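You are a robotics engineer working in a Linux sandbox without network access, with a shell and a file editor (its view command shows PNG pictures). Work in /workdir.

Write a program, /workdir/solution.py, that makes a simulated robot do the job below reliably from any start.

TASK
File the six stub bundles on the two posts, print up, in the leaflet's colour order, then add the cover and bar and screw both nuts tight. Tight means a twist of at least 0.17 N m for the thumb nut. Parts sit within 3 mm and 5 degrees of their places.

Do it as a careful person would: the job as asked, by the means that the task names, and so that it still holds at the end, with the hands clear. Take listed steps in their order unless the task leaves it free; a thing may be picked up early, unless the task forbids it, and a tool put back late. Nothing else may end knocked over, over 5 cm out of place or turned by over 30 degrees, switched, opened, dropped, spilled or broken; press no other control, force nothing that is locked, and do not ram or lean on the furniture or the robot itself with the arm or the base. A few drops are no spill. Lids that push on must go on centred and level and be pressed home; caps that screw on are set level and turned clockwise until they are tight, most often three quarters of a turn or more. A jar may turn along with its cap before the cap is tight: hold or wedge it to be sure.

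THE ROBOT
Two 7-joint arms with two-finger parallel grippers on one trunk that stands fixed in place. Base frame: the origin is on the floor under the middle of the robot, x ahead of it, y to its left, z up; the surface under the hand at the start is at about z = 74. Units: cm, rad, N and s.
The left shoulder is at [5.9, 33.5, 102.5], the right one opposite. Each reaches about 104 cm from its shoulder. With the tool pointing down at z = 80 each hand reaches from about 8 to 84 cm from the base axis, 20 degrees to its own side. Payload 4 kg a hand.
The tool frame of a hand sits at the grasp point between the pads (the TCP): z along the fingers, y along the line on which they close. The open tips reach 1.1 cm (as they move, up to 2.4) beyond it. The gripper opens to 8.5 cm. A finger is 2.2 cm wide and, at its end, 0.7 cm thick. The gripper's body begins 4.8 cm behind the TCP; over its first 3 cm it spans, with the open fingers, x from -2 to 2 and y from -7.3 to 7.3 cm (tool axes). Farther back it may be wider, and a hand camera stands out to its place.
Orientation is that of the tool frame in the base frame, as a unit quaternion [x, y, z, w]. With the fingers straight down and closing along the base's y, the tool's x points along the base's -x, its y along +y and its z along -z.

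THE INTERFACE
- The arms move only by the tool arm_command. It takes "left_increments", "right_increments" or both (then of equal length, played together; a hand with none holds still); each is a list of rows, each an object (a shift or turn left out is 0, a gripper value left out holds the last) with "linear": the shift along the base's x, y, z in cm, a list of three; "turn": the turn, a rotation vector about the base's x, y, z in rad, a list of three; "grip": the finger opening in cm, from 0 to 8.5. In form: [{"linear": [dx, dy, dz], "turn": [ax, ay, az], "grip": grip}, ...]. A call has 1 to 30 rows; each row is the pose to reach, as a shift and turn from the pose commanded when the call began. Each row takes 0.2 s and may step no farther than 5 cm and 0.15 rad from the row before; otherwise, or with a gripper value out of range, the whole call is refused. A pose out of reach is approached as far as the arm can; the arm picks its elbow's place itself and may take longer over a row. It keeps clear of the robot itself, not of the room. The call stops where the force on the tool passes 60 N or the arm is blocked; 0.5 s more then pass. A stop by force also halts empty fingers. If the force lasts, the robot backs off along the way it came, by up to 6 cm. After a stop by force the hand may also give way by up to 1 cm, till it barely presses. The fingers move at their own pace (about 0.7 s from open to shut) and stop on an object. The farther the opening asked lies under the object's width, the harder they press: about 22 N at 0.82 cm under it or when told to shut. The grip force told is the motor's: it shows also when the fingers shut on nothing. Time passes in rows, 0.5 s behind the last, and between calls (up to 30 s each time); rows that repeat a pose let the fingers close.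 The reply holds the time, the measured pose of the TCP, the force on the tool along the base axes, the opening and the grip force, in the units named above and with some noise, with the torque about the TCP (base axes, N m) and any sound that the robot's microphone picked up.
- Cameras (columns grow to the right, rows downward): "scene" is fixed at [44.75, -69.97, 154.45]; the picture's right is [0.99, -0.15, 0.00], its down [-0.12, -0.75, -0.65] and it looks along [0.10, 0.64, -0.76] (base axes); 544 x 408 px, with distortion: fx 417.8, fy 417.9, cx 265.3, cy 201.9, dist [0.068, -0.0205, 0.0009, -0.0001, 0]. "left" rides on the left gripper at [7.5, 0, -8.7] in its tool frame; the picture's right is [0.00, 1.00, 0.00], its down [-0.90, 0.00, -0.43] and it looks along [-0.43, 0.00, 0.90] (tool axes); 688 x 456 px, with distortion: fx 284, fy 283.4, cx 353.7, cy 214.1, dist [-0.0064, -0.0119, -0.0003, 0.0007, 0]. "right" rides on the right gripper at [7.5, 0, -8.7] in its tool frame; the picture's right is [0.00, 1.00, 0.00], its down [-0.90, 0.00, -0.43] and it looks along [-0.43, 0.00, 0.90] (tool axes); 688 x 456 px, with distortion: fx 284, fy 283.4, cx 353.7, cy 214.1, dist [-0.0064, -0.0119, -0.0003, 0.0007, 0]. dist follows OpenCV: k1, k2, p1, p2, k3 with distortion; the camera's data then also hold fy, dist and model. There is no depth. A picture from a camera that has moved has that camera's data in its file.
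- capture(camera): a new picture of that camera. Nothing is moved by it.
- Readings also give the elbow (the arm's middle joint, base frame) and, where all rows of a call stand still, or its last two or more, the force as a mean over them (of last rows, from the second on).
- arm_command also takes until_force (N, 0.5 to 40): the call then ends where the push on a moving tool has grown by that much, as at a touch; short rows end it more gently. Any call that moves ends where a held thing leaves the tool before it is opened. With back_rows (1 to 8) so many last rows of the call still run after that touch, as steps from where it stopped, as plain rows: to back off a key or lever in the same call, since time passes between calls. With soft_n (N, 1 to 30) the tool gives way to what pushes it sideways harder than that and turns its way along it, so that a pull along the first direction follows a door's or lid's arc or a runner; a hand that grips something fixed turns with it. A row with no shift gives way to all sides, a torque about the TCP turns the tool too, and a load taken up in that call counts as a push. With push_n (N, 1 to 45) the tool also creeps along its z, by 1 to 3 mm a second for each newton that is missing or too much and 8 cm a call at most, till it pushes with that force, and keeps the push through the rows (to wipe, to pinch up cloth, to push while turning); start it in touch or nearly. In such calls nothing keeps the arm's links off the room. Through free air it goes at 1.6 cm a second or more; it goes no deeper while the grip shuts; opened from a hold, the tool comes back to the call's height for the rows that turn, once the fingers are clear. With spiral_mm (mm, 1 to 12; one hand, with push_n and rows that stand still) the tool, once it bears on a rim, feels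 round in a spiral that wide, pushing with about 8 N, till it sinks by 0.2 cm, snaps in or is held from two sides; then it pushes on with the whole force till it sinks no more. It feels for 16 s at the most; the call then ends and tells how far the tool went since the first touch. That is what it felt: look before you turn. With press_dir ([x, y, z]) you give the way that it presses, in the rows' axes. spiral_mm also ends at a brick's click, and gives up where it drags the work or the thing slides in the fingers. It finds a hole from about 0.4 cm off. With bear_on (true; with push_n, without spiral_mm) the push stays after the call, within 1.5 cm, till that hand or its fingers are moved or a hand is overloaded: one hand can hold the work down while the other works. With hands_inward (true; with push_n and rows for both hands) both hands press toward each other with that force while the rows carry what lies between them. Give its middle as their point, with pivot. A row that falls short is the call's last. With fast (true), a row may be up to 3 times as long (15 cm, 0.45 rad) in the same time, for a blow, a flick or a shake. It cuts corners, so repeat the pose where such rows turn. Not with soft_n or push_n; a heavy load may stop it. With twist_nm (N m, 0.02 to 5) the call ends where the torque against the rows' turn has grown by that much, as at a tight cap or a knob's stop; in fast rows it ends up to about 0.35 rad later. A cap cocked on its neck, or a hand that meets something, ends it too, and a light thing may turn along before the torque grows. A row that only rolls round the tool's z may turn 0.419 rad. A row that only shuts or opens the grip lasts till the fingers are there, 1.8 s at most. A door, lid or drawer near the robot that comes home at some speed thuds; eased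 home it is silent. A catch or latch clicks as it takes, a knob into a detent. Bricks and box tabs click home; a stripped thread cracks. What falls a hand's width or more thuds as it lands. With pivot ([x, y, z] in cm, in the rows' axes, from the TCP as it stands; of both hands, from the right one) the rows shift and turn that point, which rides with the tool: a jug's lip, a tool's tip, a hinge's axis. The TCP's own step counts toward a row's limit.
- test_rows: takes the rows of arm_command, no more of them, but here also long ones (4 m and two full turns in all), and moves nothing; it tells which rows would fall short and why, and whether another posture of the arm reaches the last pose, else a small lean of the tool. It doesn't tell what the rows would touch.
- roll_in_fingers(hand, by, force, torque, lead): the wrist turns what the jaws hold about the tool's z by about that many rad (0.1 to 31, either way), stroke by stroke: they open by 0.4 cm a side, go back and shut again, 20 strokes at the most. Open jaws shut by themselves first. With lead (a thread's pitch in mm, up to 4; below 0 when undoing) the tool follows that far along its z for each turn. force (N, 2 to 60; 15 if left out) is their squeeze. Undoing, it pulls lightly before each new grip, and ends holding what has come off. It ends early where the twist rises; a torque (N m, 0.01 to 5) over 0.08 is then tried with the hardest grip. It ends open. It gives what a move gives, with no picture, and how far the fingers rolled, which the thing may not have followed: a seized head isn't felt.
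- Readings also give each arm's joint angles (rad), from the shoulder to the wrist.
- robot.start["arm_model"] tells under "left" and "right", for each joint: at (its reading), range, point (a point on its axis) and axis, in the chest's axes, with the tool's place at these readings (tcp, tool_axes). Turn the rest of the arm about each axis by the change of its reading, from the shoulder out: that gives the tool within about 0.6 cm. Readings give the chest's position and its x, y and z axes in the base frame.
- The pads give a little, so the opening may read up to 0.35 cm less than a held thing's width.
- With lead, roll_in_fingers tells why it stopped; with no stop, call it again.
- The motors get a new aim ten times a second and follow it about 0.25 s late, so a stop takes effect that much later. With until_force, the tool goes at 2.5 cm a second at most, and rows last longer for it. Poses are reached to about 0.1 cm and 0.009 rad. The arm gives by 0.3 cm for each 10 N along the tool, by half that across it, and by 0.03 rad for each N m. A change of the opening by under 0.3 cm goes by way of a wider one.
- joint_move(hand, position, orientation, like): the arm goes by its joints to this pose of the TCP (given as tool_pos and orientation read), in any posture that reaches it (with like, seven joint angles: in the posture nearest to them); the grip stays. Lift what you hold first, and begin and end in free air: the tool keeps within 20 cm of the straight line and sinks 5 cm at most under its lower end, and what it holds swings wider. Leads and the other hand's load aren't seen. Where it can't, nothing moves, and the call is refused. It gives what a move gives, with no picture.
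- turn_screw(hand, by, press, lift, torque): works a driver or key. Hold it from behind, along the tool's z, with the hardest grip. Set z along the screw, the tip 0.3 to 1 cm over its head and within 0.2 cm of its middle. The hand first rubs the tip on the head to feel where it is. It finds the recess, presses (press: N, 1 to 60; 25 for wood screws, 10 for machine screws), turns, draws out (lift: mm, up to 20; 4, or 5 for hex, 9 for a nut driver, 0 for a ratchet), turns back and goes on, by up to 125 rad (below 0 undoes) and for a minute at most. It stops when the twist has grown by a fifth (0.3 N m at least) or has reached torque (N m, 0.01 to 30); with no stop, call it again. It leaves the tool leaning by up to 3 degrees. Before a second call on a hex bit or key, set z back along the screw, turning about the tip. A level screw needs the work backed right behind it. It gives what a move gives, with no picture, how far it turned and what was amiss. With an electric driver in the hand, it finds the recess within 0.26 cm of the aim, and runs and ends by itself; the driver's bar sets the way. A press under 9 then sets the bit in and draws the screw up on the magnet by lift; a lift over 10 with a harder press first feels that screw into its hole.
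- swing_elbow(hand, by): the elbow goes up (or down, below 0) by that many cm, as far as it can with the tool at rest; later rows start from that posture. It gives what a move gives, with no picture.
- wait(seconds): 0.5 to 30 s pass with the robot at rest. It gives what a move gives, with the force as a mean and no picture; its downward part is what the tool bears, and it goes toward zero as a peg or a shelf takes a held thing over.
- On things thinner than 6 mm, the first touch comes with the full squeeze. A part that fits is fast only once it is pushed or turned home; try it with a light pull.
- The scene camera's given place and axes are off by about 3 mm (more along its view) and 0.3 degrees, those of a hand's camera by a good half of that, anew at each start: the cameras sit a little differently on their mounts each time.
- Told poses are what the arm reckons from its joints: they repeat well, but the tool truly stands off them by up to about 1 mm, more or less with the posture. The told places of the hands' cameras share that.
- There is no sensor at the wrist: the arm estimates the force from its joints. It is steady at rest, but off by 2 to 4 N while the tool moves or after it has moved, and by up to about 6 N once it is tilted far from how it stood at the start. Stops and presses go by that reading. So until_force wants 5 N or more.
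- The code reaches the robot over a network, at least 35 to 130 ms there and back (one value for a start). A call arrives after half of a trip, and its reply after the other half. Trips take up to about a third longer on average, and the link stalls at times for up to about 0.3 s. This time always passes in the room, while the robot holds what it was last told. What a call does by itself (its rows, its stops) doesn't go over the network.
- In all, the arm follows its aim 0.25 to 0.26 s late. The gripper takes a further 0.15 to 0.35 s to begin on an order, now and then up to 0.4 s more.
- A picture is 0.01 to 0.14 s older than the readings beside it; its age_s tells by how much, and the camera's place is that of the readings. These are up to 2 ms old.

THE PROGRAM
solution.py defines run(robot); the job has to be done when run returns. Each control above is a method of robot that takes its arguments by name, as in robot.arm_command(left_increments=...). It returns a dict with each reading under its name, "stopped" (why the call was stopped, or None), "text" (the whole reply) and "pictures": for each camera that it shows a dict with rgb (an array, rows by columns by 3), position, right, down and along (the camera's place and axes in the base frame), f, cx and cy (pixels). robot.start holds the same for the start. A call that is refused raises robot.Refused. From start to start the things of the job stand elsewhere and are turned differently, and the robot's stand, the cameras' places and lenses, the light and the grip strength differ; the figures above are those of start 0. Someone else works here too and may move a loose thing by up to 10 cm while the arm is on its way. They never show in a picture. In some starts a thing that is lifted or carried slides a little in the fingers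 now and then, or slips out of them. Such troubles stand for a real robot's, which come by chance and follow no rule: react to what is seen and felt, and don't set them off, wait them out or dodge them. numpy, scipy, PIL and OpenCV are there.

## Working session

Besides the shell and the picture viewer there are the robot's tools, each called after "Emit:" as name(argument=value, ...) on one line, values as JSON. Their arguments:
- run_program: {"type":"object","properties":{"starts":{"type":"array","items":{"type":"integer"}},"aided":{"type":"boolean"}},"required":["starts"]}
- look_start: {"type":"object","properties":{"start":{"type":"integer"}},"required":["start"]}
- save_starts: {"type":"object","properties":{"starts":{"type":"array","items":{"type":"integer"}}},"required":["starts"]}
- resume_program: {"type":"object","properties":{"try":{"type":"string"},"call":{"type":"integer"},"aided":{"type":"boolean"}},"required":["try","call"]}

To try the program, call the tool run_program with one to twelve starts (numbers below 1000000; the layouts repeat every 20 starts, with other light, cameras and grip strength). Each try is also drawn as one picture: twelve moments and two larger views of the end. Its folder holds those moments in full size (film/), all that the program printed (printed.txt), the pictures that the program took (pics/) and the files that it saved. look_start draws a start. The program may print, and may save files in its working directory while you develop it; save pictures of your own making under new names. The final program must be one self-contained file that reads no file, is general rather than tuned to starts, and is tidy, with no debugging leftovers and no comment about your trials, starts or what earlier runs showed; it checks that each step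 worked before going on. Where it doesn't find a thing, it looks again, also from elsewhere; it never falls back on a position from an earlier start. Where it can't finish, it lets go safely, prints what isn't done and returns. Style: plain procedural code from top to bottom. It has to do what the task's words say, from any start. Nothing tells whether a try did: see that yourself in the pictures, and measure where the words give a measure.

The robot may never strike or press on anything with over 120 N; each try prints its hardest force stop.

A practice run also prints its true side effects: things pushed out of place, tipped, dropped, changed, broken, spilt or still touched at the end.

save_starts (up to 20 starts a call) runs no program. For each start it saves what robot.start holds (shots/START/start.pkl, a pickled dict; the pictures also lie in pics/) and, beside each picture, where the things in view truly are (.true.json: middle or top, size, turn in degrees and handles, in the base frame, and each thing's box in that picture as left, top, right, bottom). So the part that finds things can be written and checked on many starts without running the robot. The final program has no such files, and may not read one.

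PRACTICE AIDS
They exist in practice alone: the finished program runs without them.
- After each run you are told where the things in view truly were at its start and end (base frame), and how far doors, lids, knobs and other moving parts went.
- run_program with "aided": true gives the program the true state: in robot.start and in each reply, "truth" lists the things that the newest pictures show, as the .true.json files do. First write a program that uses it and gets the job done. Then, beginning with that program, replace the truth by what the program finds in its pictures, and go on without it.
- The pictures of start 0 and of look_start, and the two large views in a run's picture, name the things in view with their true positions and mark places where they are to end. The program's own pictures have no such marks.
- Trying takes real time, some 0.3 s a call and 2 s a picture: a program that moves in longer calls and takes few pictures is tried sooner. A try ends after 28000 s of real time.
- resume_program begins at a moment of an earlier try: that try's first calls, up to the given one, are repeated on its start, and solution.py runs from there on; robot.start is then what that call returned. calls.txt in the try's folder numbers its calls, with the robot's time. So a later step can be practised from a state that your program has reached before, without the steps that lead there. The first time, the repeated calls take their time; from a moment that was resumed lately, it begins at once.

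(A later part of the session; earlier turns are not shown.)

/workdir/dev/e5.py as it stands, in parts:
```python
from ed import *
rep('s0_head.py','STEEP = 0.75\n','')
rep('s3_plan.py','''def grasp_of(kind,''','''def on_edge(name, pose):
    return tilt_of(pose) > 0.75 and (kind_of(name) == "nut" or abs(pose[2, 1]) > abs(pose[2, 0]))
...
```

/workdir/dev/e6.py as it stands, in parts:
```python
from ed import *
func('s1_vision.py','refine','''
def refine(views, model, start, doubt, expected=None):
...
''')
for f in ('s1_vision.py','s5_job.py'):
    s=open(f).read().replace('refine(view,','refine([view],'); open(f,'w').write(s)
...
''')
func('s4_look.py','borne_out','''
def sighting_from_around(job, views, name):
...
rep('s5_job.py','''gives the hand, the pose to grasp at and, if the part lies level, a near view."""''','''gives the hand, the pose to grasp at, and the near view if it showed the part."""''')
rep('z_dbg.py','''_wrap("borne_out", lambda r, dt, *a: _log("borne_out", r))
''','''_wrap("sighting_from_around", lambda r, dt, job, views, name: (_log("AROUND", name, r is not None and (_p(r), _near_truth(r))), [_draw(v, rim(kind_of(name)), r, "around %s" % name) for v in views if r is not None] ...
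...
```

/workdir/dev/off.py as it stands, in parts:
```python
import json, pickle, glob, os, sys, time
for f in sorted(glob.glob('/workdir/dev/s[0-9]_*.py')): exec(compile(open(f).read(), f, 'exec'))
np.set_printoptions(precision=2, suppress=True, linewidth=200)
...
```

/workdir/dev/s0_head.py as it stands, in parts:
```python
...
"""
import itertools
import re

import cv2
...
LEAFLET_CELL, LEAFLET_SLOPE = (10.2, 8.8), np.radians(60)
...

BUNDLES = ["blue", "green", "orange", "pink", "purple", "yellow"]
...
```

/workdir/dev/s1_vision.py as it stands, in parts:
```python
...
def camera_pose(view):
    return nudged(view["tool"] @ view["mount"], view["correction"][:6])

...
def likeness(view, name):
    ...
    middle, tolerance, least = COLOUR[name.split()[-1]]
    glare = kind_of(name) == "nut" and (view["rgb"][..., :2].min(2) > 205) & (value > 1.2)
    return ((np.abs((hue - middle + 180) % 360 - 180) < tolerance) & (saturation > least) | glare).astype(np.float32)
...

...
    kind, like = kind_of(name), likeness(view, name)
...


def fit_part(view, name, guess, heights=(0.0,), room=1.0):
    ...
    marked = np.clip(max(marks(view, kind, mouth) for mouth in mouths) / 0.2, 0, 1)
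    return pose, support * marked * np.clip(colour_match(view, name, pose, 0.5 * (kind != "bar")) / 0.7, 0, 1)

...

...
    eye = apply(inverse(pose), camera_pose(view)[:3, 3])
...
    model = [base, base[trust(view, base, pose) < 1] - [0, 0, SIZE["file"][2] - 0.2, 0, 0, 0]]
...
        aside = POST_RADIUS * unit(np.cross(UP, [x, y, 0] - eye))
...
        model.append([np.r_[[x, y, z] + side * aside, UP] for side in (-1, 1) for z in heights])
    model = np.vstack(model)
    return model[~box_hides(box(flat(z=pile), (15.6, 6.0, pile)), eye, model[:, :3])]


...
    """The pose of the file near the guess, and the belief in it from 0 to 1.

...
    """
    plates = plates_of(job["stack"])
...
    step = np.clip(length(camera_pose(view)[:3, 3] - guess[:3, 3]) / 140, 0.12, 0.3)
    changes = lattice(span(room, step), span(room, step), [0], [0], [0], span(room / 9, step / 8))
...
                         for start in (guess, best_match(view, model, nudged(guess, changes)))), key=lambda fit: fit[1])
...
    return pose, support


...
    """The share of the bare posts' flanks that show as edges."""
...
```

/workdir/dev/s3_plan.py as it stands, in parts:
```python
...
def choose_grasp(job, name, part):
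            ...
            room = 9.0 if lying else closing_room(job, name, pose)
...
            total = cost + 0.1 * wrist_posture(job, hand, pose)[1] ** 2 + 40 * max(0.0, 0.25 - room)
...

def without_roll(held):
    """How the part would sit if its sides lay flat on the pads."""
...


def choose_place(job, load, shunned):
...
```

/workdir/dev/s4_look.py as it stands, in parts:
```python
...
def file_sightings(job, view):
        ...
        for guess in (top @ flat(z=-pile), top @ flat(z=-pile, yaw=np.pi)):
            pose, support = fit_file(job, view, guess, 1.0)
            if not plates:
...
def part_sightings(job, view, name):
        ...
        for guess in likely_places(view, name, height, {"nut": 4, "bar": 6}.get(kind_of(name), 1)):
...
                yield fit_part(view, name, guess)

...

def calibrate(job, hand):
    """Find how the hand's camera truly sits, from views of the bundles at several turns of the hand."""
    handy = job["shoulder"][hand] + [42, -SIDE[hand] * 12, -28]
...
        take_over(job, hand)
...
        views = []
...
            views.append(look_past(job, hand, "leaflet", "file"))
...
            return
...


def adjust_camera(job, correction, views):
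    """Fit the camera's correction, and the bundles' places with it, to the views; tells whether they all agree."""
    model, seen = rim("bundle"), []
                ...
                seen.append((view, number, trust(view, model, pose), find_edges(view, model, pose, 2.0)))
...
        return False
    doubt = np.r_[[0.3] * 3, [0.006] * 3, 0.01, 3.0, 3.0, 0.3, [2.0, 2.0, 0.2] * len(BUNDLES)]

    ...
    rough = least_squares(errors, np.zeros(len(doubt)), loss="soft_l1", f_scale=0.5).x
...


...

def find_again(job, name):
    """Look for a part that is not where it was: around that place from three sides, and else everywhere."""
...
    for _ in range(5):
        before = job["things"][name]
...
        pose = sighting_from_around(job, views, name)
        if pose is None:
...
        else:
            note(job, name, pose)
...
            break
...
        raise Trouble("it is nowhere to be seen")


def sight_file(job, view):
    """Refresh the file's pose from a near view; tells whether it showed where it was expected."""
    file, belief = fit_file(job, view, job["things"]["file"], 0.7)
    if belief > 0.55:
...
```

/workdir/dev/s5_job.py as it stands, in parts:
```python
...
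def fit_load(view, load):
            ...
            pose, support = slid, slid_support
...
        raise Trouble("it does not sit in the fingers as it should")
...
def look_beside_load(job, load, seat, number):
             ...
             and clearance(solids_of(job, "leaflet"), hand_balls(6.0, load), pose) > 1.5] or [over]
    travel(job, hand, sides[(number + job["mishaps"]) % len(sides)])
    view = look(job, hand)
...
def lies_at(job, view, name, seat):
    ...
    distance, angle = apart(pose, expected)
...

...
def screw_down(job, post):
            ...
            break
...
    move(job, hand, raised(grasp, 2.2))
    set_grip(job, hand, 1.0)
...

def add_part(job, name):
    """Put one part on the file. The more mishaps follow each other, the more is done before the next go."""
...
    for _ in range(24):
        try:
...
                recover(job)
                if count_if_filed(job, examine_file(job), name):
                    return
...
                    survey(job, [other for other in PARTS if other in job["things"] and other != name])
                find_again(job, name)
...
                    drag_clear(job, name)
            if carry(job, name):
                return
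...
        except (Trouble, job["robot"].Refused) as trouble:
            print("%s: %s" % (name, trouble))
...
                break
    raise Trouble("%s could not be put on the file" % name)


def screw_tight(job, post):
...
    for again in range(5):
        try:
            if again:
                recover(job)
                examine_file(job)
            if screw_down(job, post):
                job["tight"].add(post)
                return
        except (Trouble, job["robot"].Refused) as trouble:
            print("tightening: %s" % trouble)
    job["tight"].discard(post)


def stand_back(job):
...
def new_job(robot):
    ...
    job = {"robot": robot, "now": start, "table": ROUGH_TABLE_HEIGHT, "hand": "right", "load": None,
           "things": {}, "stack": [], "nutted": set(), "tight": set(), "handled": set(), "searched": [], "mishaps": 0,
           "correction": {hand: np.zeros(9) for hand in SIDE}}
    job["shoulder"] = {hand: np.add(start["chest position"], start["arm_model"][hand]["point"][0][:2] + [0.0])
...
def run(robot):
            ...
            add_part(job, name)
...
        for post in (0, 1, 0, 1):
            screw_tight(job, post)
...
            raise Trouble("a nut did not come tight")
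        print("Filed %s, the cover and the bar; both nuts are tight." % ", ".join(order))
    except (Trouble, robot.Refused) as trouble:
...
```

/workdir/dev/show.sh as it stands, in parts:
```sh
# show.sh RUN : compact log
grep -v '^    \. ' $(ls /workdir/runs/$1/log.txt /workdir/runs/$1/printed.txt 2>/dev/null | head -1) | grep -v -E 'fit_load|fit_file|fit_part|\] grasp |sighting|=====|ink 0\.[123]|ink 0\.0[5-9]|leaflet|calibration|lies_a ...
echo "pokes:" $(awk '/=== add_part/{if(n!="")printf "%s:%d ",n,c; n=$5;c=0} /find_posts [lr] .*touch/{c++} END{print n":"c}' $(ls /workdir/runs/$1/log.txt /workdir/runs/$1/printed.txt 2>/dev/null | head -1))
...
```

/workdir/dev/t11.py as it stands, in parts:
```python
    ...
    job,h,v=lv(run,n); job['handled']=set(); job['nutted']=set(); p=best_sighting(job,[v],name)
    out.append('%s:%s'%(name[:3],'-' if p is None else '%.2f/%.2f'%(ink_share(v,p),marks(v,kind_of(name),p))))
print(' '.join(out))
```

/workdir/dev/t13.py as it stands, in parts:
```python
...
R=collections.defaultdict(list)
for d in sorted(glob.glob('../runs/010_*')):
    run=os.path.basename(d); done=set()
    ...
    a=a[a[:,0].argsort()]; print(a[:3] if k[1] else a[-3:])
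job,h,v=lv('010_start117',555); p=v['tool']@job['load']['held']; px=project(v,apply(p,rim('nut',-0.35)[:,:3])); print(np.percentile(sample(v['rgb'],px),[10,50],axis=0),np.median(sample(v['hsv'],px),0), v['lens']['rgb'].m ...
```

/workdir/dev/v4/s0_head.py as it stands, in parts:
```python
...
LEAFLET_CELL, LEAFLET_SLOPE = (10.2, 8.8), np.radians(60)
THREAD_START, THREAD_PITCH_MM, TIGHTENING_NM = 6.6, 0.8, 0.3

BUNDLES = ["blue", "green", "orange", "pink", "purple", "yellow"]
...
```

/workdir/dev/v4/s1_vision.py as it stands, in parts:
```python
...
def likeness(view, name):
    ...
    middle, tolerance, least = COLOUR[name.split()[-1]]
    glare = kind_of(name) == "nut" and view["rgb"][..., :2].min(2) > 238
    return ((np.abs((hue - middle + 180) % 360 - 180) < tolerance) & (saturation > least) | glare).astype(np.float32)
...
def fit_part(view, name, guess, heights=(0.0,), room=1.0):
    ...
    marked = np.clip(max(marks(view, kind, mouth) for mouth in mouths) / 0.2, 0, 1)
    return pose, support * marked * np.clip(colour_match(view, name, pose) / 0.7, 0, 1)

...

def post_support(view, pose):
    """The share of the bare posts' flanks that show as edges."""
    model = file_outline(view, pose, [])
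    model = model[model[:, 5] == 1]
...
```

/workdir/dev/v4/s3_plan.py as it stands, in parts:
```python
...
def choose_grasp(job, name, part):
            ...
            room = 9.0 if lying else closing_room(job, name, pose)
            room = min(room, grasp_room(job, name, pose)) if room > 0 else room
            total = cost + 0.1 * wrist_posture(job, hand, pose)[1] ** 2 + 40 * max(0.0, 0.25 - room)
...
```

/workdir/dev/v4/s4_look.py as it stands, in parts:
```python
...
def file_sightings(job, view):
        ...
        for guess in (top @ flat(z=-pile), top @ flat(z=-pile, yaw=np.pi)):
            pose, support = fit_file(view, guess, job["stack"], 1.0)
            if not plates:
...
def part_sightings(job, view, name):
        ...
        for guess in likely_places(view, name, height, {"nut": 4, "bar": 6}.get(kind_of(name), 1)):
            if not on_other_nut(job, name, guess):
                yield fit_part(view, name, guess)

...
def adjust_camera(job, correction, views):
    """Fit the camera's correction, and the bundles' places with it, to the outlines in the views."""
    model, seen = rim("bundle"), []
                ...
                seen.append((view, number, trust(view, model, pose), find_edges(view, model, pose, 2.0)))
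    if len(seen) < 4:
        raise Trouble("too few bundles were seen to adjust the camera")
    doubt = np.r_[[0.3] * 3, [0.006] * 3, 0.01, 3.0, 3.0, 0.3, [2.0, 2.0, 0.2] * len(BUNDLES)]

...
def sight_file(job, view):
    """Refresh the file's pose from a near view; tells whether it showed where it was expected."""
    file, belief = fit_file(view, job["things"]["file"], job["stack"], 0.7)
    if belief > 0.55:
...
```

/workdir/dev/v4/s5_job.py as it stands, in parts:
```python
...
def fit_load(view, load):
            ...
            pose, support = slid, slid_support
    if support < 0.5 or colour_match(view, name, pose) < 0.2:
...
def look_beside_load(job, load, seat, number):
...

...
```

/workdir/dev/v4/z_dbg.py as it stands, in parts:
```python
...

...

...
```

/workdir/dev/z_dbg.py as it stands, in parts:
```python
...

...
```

View /workdir/tmp/a.png

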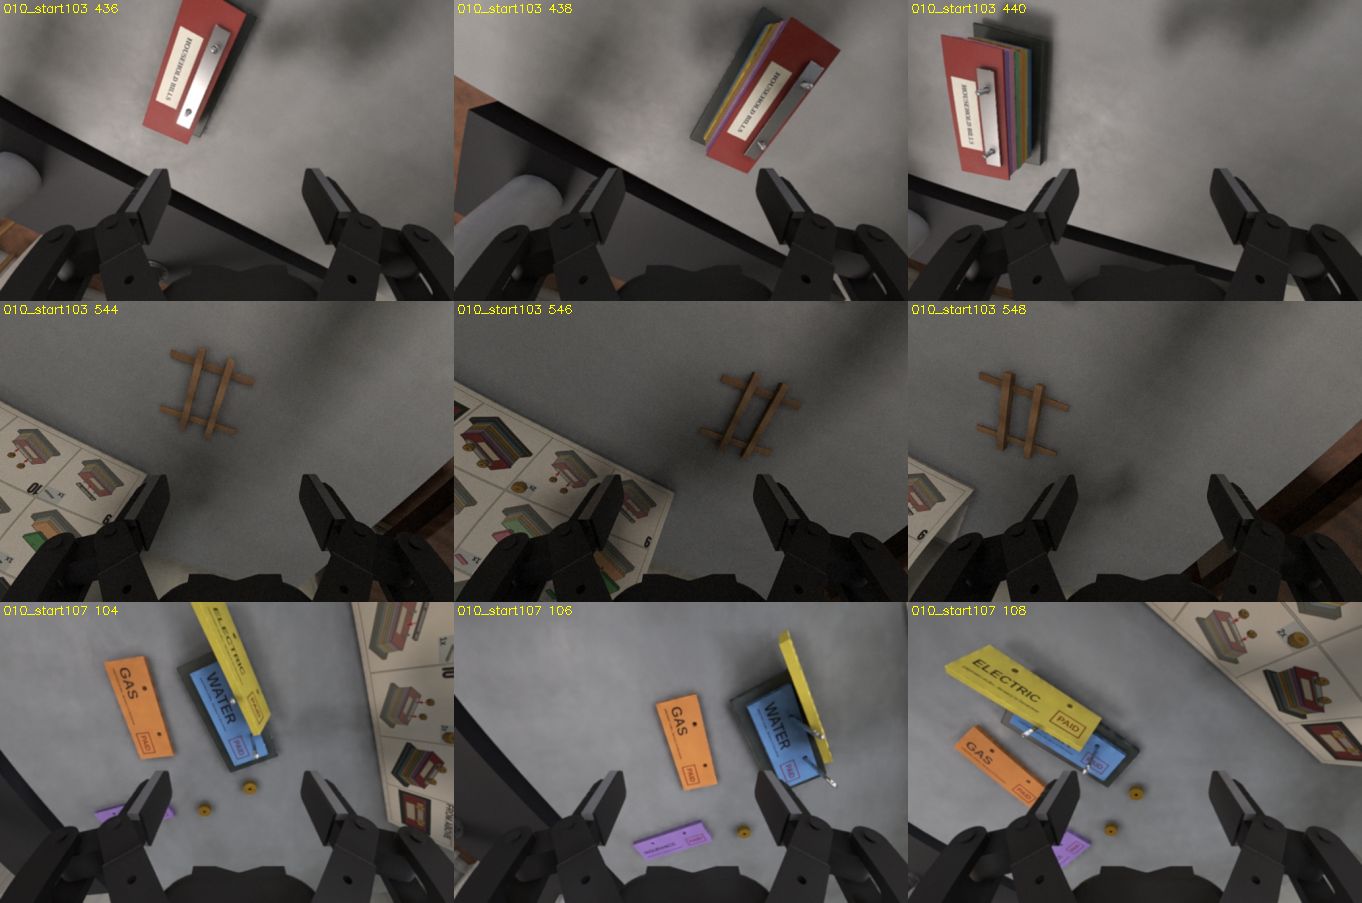

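```bash
cd /workdir/dev; mkdir -p v4; cp s[0-9]_*.py z_dbg.py v4/; cat > e7.py <<'E'
from ed import *
rep('s0_head.py','import itertools\n','import itertools\nimport re\n')
rep('s0_head.py','THREAD_START, THREAD_PITCH_MM, TIGHTENING_NM = 6.6, 0.8, 0.3\n','THREAD_START, THREAD_PITCH_MM = 6.6, 0.8\nASKED_TORQUE, ENOUGH_TORQUE = 0.3, 0.24\n')
# vision
rep('s1_vision.py','''kind_of(name) == "nut" and view["rgb"][..., :2].min(2) > 238''','''kind_of(name) == "nut" and (view["rgb"][..., :2].min(2) > 205) & (value > 1.2)''')
func('s1_vision.py','colour_match','''
def colour_match(view, name, pose, beyond=0.0):
    """The share of the part's colour just inside its outline, less so many times the share outside it."""
    kind, like = kind_of(name), likeness(view, name)
    return mean_over(view, like, pose, rim(kind, -0.35)) - beyond * mean_over(view, like, pose, rim(kind, 1.3))
''')
rep('s1_vision.py','np.clip(colour_match(view, name, pose) / 0.7, 0, 1)','np.clip(colour_match(view, name, pose, 0.5 * (kind != "bar")) / 0.7, 0, 1)')
func('s1_vision.py','file_outline','''
def file_outline(job, view, pose):
    """The edges of the base and the flanks of the bare posts that this camera sees past the stack."""
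    eye = apply(inverse(pose), camera_pose(view)[:3, 3])
    base, pile = rim("file"), stack_height(plates_of(job["stack"]))
    model = [base, base[trust(view, base, pose) < 1] - [0, 0, SIZE["file"][2] - 0.2, 0, 0, 0]]
    for x, y in [place for post, place in enumerate(POSTS) if post not in job["nutted"]]:
        aside = POST_RADIUS * unit(np.cross(UP, [x, y, 0] - eye))
        heights = np.linspace(POST_HEIGHT - 0.35, stack_height(job["stack"]) + 0.3, 8)
        model.append([np.r_[[x, y, z] + side * aside, UP] for side in (-1, 1) for z in heights])
    model = np.vstack(model)
    return model[~box_hides(box(flat(z=pile), (15.6, 6.0, pile)), eye, model[:, :3])]
''')
func('s1_vision.py','fit_file','''
def fit_file(job, view, guess, room):
    """The pose of the file near the guess, and the belief in it from 0 to 1.

    The stack has play on the posts, so its top is left out of the last, fine fit while a post is bare.
    """
    plates = plates_of(job["stack"])
    top = [rim(kind_of(name)) + [0, 0, stack_height(plates), 0, 0, 0] for name in plates[-1:]]
    model = np.vstack([file_outline(job, view, guess)] + top * (1 + len(job["nutted"])))
    step = np.clip(length(camera_pose(view)[:3, 3] - guess[:3, 3]) / 140, 0.12, 0.3)
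    changes = lattice(span(room, step), span(room, step), [0], [0], [0], span(room / 9, step / 8))
    pose, support = max((refine([view], model, start, [1.0, 1.0, 0.05, 0.001, 0.001, 0.2])
                         for start in (guess, best_match(view, model, nudged(guess, changes)))), key=lambda fit: fit[1])
    if len(job["nutted"]) < len(POSTS):
        pose = refine([view], file_outline(job, view, pose), pose, [0.1, 0.1, 0.03, 0.001, 0.001, 0.015])[0]
    return pose, support
''')
rep('s1_vision.py','def post_support(view, pose):','def post_support(job, view, pose):')
rep('s1_vision.py','file_outline(view, pose, [])','file_outline(job, view, pose)')
rep('s4_look.py','fit_file(view, guess, job["stack"], 1.0)','fit_file(job, view, guess, 1.0)')
rep('s4_look.py','post_support(view, pose)','post_support(job, view, pose)')
rep('s4_look.py','fit_file(view, job["things"]["file"], job["stack"], 0.7)','fit_file(job, view, job["things"]["file"], 0.7)')
rep('z_dbg.py','def _a_fit_file(r, dt, view, guess, stack, *a, **k):','def _a_fit_file(r, dt, job, view, guess, *a, **k):')
rep('z_dbg.py','file_outline(view, r[0], stack)','file_outline(job, view, r[0])')
# planning
func('s3_plan.py','without_roll','''
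def without_roll(held):
    """How the part would sit if its sides lay flat on the pads."""
    normal = held[:3, 2]
    return frame(held[:3, 3], turn(np.cross(normal, unit(normal * [1, 0, 1]))) @ held[:3, :3])
''')
rep('s3_plan.py','room = min(room, grasp_room(job, name, pose)) if room > 0 else room','room = min(room, grasp_room(job, name, pose) - 0.2 * lying) if room > 0 else room')
# finding
rep('s4_look.py','''            if not on_other_nut(job, name, guess):
''','''            if not on_other_nut(job, name, guess) and all(apart(guess, place)[0] > 1.5 for place in job["searched"]):
''')
func('s4_look.py','find_again','''
def find_again(job, name):
    """Look for a part that is not where it was: around that place from three sides, and else everywhere."""
    found = False
    for _ in range(5):
        before = job["things"][name]
        views = [look_at(job, name, spot) for spot in ((6, 0, 20), (3, 13, 17), (3, -13, 17))]
        pose = sighting_from_around(job, views, name)
        if pose is None:
            job["searched"].append(before)
        else:
            note(job, name, pose)
            found = lies_level(job, name, pose) or length((pose - before)[:2, 3]) < 7
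        if found or (pose is None and survey(job, [name])):
            break
    job["searched"].clear()
    if not found:
        raise Trouble("it is nowhere to be seen")
''')
func('s4_look.py','calibrate','''
def calibrate(job, hand):
    """Find how the hand's camera truly sits, from views of the bundles at several turns of the hand."""
    handy = job["shoulder"][hand] + [42, -SIDE[hand] * 12, -28]
    stations = (1.7, 1, 7, 12.0), (1.5, 4, -9, 20.5), (0.0, -4, 0, 12.0), (-1.4, 4, 9, 20.5), (-1.5, 1, -7, 12.0)
    for choice in (0, 0, 1, 2):
        take_over(job, hand)
        middle = sorted((job["things"][name][:3, 3] for name in BUNDLES), key=lambda point: length(point - handy))[choice]
        ahead, sense = bearing(job, hand, middle) + np.pi, np.copysign(1, roll_of(job, hand))
        views = []
        for roll, *place in stations:
            travel(job, hand, within_reach(job, hand, flat(*middle, ahead + sense * roll) @ frame(place, DOWN)), grip=8.5)
            views.append(look_past(job, hand, "leaflet", "file"))
        if adjust_camera(job, job["correction"][hand], views):
            return
        job["correction"][hand][:] = 0
        survey(job, BUNDLES)
    raise Trouble("the %s hand's camera could not be adjusted" % hand)
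''')
rep('s4_look.py','''to the outlines in the views."""''','''to the views; tells whether they all agree."""''')
rep('s4_look.py','''    if len(seen) < 4:
        raise Trouble("too few bundles were seen to adjust the camera")
''','''    if np.bincount([sighting[1] for sighting in seen], minlength=1).max() < len(views) - 1:
        return False
''')
rep('s4_look.py','''    errors(least_squares(errors, rough, loss="cauchy", f_scale=0.8).x)
''','''    misses = errors(least_squares(errors, rough, loss="cauchy", f_scale=0.8).x)[:-len(doubt)]
    return np.median(np.abs(misses).reshape(len(seen), -1), 1).max() < 1.0
''')
# job
rep('s5_job.py','if support < 0.5 or colour_match(view, name, pose) < 0.2:','if support < 0.5 or support + colour_match(view, name, pose) < 0.85:')
rep('s5_job.py','sides[number % len(sides)]','sides[(number + job["mishaps"]) % len(sides)]')
rep('s5_job.py','return support > 0.5 and distance < 0.35 and angle < 0.08 and colour_match(view, name, pose) > 0.2','return support > 0.55 and distance < 0.4 and angle < 0.08 and colour_match(view, name, pose) > 0.8')
rep('s5_job.py','''    twisted = "torque asked for" in (job["now"]["stopped"] or "")
''','''    told = job["now"]["stopped"] or ""
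    twisted = "torque asked for" in told or any(float(nm) >= ENOUGH_TORQUE for nm in re.findall(r"(\\d\\.\\d+) N m", told))
''')
func('s5_job.py','add_part','''
def add_part(job, name):
    """Put one part on the file. The more mishaps follow each other, the more is done before the next go."""
    job["mishaps"] = 0
    for _ in range(24):
        try:
            if job["mishaps"]:
                recover(job)
                if count_if_filed(job, examine_file(job), name):
                    return
                if job["mishaps"] % 3 == 0:
                    survey(job, [other for other in PARTS if other in job["things"] and other != name])
                find_again(job, name)
                if job["mishaps"] in (4, 6, 8):
                    drag_clear(job, name)
            if carry(job, name):
                return
            job["mishaps"] = 0
        except (Trouble, job["robot"].Refused) as trouble:
            print("%s: %s" % (name, trouble))
            job["mishaps"] += 1
            if job["mishaps"] > 10:
                break
    raise Trouble("%s could not be put on the file" % name)
''')
func('s5_job.py','screw_tight','''
def screw_tight(job, post):
    """Turn the nut on this post till it is tight, looking for the file anew after a go that failed."""
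    for again in range(5):
        try:
            if again:
                recover(job)
                examine_file(job)
            if screw_down(job, post):
                job["tight"].add(post)
                return
        except (Trouble, job["robot"].Refused) as trouble:
            print("tightening: %s" % trouble)
    job["tight"].discard(post)
''')
rep('s5_job.py','''        # Tightening one nut eases the other, so each gets a second turn.
        for post in (0, 1, 0, 1):
            screw_tight(job, post)
''','''        # Each nut is tried once more when both are down.
        for post in (0, 1, 0, 1):
            screw_tight(job, post)
        if len(job["tight"]) < len(POSTS):
            raise Trouble("a nut did not come tight")
''')
rep('s5_job.py','''"handled": set(),
''','''"handled": set(), "searched": [], "mishaps": 0,
''')
rep('z_dbg.py','''_S = {"n": 0,''','''import builtins
_LOG = open("log.txt", "w", buffering=1)
def print(*a):
    builtins.print(*a, file=_LOG)
    if str(a[0]).startswith(("Filed", "Stopped")): builtins.print(*a)
_S = {"n": 0,''')
rep('z_dbg.py','_run = run\n','_wrap("adjust_camera", lambda r, dt, *a: r or _log("ADJUST FAILED"))\n_run = run\n')
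E
python e7.py; sed -i 's#/workdir/runs/$1/printed.txt#$(ls /workdir/runs/$1/log.txt /workdir/runs/$1/printed.txt 2>/dev/null | head -1)#' show.sh part.sh
cat > t14.py <<'E'
exec(open('off.py').read().replace("open(f).read(), f","open(f).read().replace('1).max() < 1.0','1).max()'), f"))
import re
for d in sorted(glob.glob('../runs/010_*')):
    run=os.path.basename(d); T=open(d+'/printed.txt').read(); o=[]
    ns=[int(n)+1 for n in re.findall(r'\. (\d+) calibrate>travel',T) if os.path.exists(d+'/view_%03d.pkl'%(int(n)+1))]
    for g in (ns[:5],ns[5:]):
        if not g: continue
        vs=[lv(run,n) for n in g]; job,h,_=vs[0]
        for v in vs: v[2]['correction']=job['correction'][h]; v[2]['solids']=solids_of(job,'leaflet')+solids_of(job,'file')
        o.append('%.2f'%adjust_camera(job,job['correction'][h],[v[2] for v in vs]))
    B=[]
    for n in re.findall(r'\[(\d+) \d+s\] fit_file',T):
        job,h,v=lv(run,int(n))
        if len(job['nutted'])==2 and run!='010_start117':
            ts=job['truth']['things'] if isinstance(job['truth'],dict) else job['truth']; c=[t['centre'] for t in ts if t['name'].startswith('two')][0]
            p,b=fit_file(job,v,job['things']['file'],0.7); B.append('%.2f/%.2f'%(b,length(p[:2,3]-c[:2])))
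    print(run,o,' '.join(B))
E
python t14.py & python t13.py | grep -A2 "nut'"; wait; bash t4.sh | grep -E 'FAIL|LOOP|!'
```

```text
('nut', False) 38 
  min [ 0.    0.    0.    0.    0.   -0.76  0.19] 
  max [0.5  0.56 0.   0.5  0.5  0.25 1.  ]
--
('nut', True) 17 
  min [0.86 0.03 0.   1.   1.   0.57 1.  ] 
  max [1.   0.14 0.   1.   1.   0.85 1.  ]
010_start100 ['0.15', '0.10'] 
010_start101 ['0.14', '0.13'] 0.77/0.07 0.81/0.03 0.81/0.08 0.81/0.10 0.87/0.11
010_start103 ['0.09', '0.09'] 0.83/0.06 0.76/0.07 0.87/0.09 0.88/0.08 0.90/0.07
010_start105 ['0.08', '0.06'] 0.92/0.08 0.81/0.05 0.86/0.12 0.86/0.13 0.85/0.04 0.85/0.12
010_start107 ['0.09', '0.12'] 0.89/0.09 0.90/0.06 0.90/0.04 0.82/0.09 0.91/0.08 0.83/0.08
010_start110 ['0.12', '0.07'] 0.69/0.08 0.92/0.10 0.90/0.06 0.94/0.09
010_start113 ['0.17', '0.58'] 
010_start114 ['0.00'] 
010_start115 ['0.17', '0.20'] 0.85/0.06 0.92/0.05 0.91/0.04 0.92/0.08
010_start116 ['0.10', '0.15'] 0.87/0.07 0.91/0.10 0.89/0.06 0.90/0.10 0.90/0.10
010_start117 ['0.21', '0.16'] 
010_start119 ['0.12', '0.13'] 0.78/0.21 0.73/0.09 0.74/0.10 0.73/0.12 0.75/0.11 0.73/0.08
14 blu:R yel:FAIL none ora:R gre:L pin:L pur:R cov:L bar:L fir:R sec:R 1s
```

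```bash
cd /workdir; ls dev; wc -l dev/s*.py; grep -n "TIGHTENING_NM\|ASKED_TORQUE\|ENOUGH_TORQUE" dev/s*.py; cat dev/build.py
```

```text
ba0.py
base.py
build.py
dbg.py
e1.py
e2.py
e3.py
e4.py
e5.py
e6.py
e7.py
ed.py
geo.py
mont.py
off.py
old_base.py
part.sh
s0_head.py
s1_vision.py
s2_motion.py
s3_plan.py
s4_look.py
s5_job.py
show.sh
t1.py
t10.py
t11.py
t12.py
t13.py
t14.py
t2.py
t3.py
t4.py
t4.sh
t5.py
t6.py
t7.py
t8.py
t9.py
v1
v2
v3
v4
x1.py
x2.py
x3.py
z_dbg.py
  168 dev/s0_head.py
  459 dev/s1_vision.py
  223 dev/s2_motion.py
  214 dev/s3_plan.py
  246 dev/s4_look.py
  402 dev/s5_job.py
 1712 total
dev/s0_head.py:24:ASKED_TORQUE, ENOUGH_TORQUE = 0.3, 0.24
dev/s5_job.py:269:        job["now"] = job["robot"].roll_in_fingers(hand=hand, by=31.0, lead=THREAD_PITCH_MM, torque=TIGHTENING_NM)
dev/s5_job.py:274:    twisted = "torque asked for" in told or any(float(nm) >= ENOUGH_TORQUE for nm in re.findall(r"(\d\.\d+) N m", told))
import sys,glob,re
# build.py final | dev | resume job.pkl script.py
src=''.join(open(f).read() for f in sorted(glob.glob('/workdir/dev/s[0-9]_*.py')))
if sys.argv[1]!='final':
    src+=open('/workdir/dev/z_dbg.py').read()
    src+='\nSKIP=%r\n'%(sys.argv[1]=='skip')
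    if sys.argv[1]=='resume':
        src+='\nRESUME=%r\nRESUME_CALL=%d\n'%(open(sys.argv[2],'rb').read(), int(re.findall(r'(\d+)\.pkl',sys.argv[2])[0]))+open(sys.argv[3]).read()
    else: src+='\nRESUME=None\n'+(open(sys.argv[2]).read() if sys.argv[2:] else '')
compile(src,'solution.py','exec')
open('/workdir/solution.py','w').write(src)
print(len(src.splitlines()),'lines')
```

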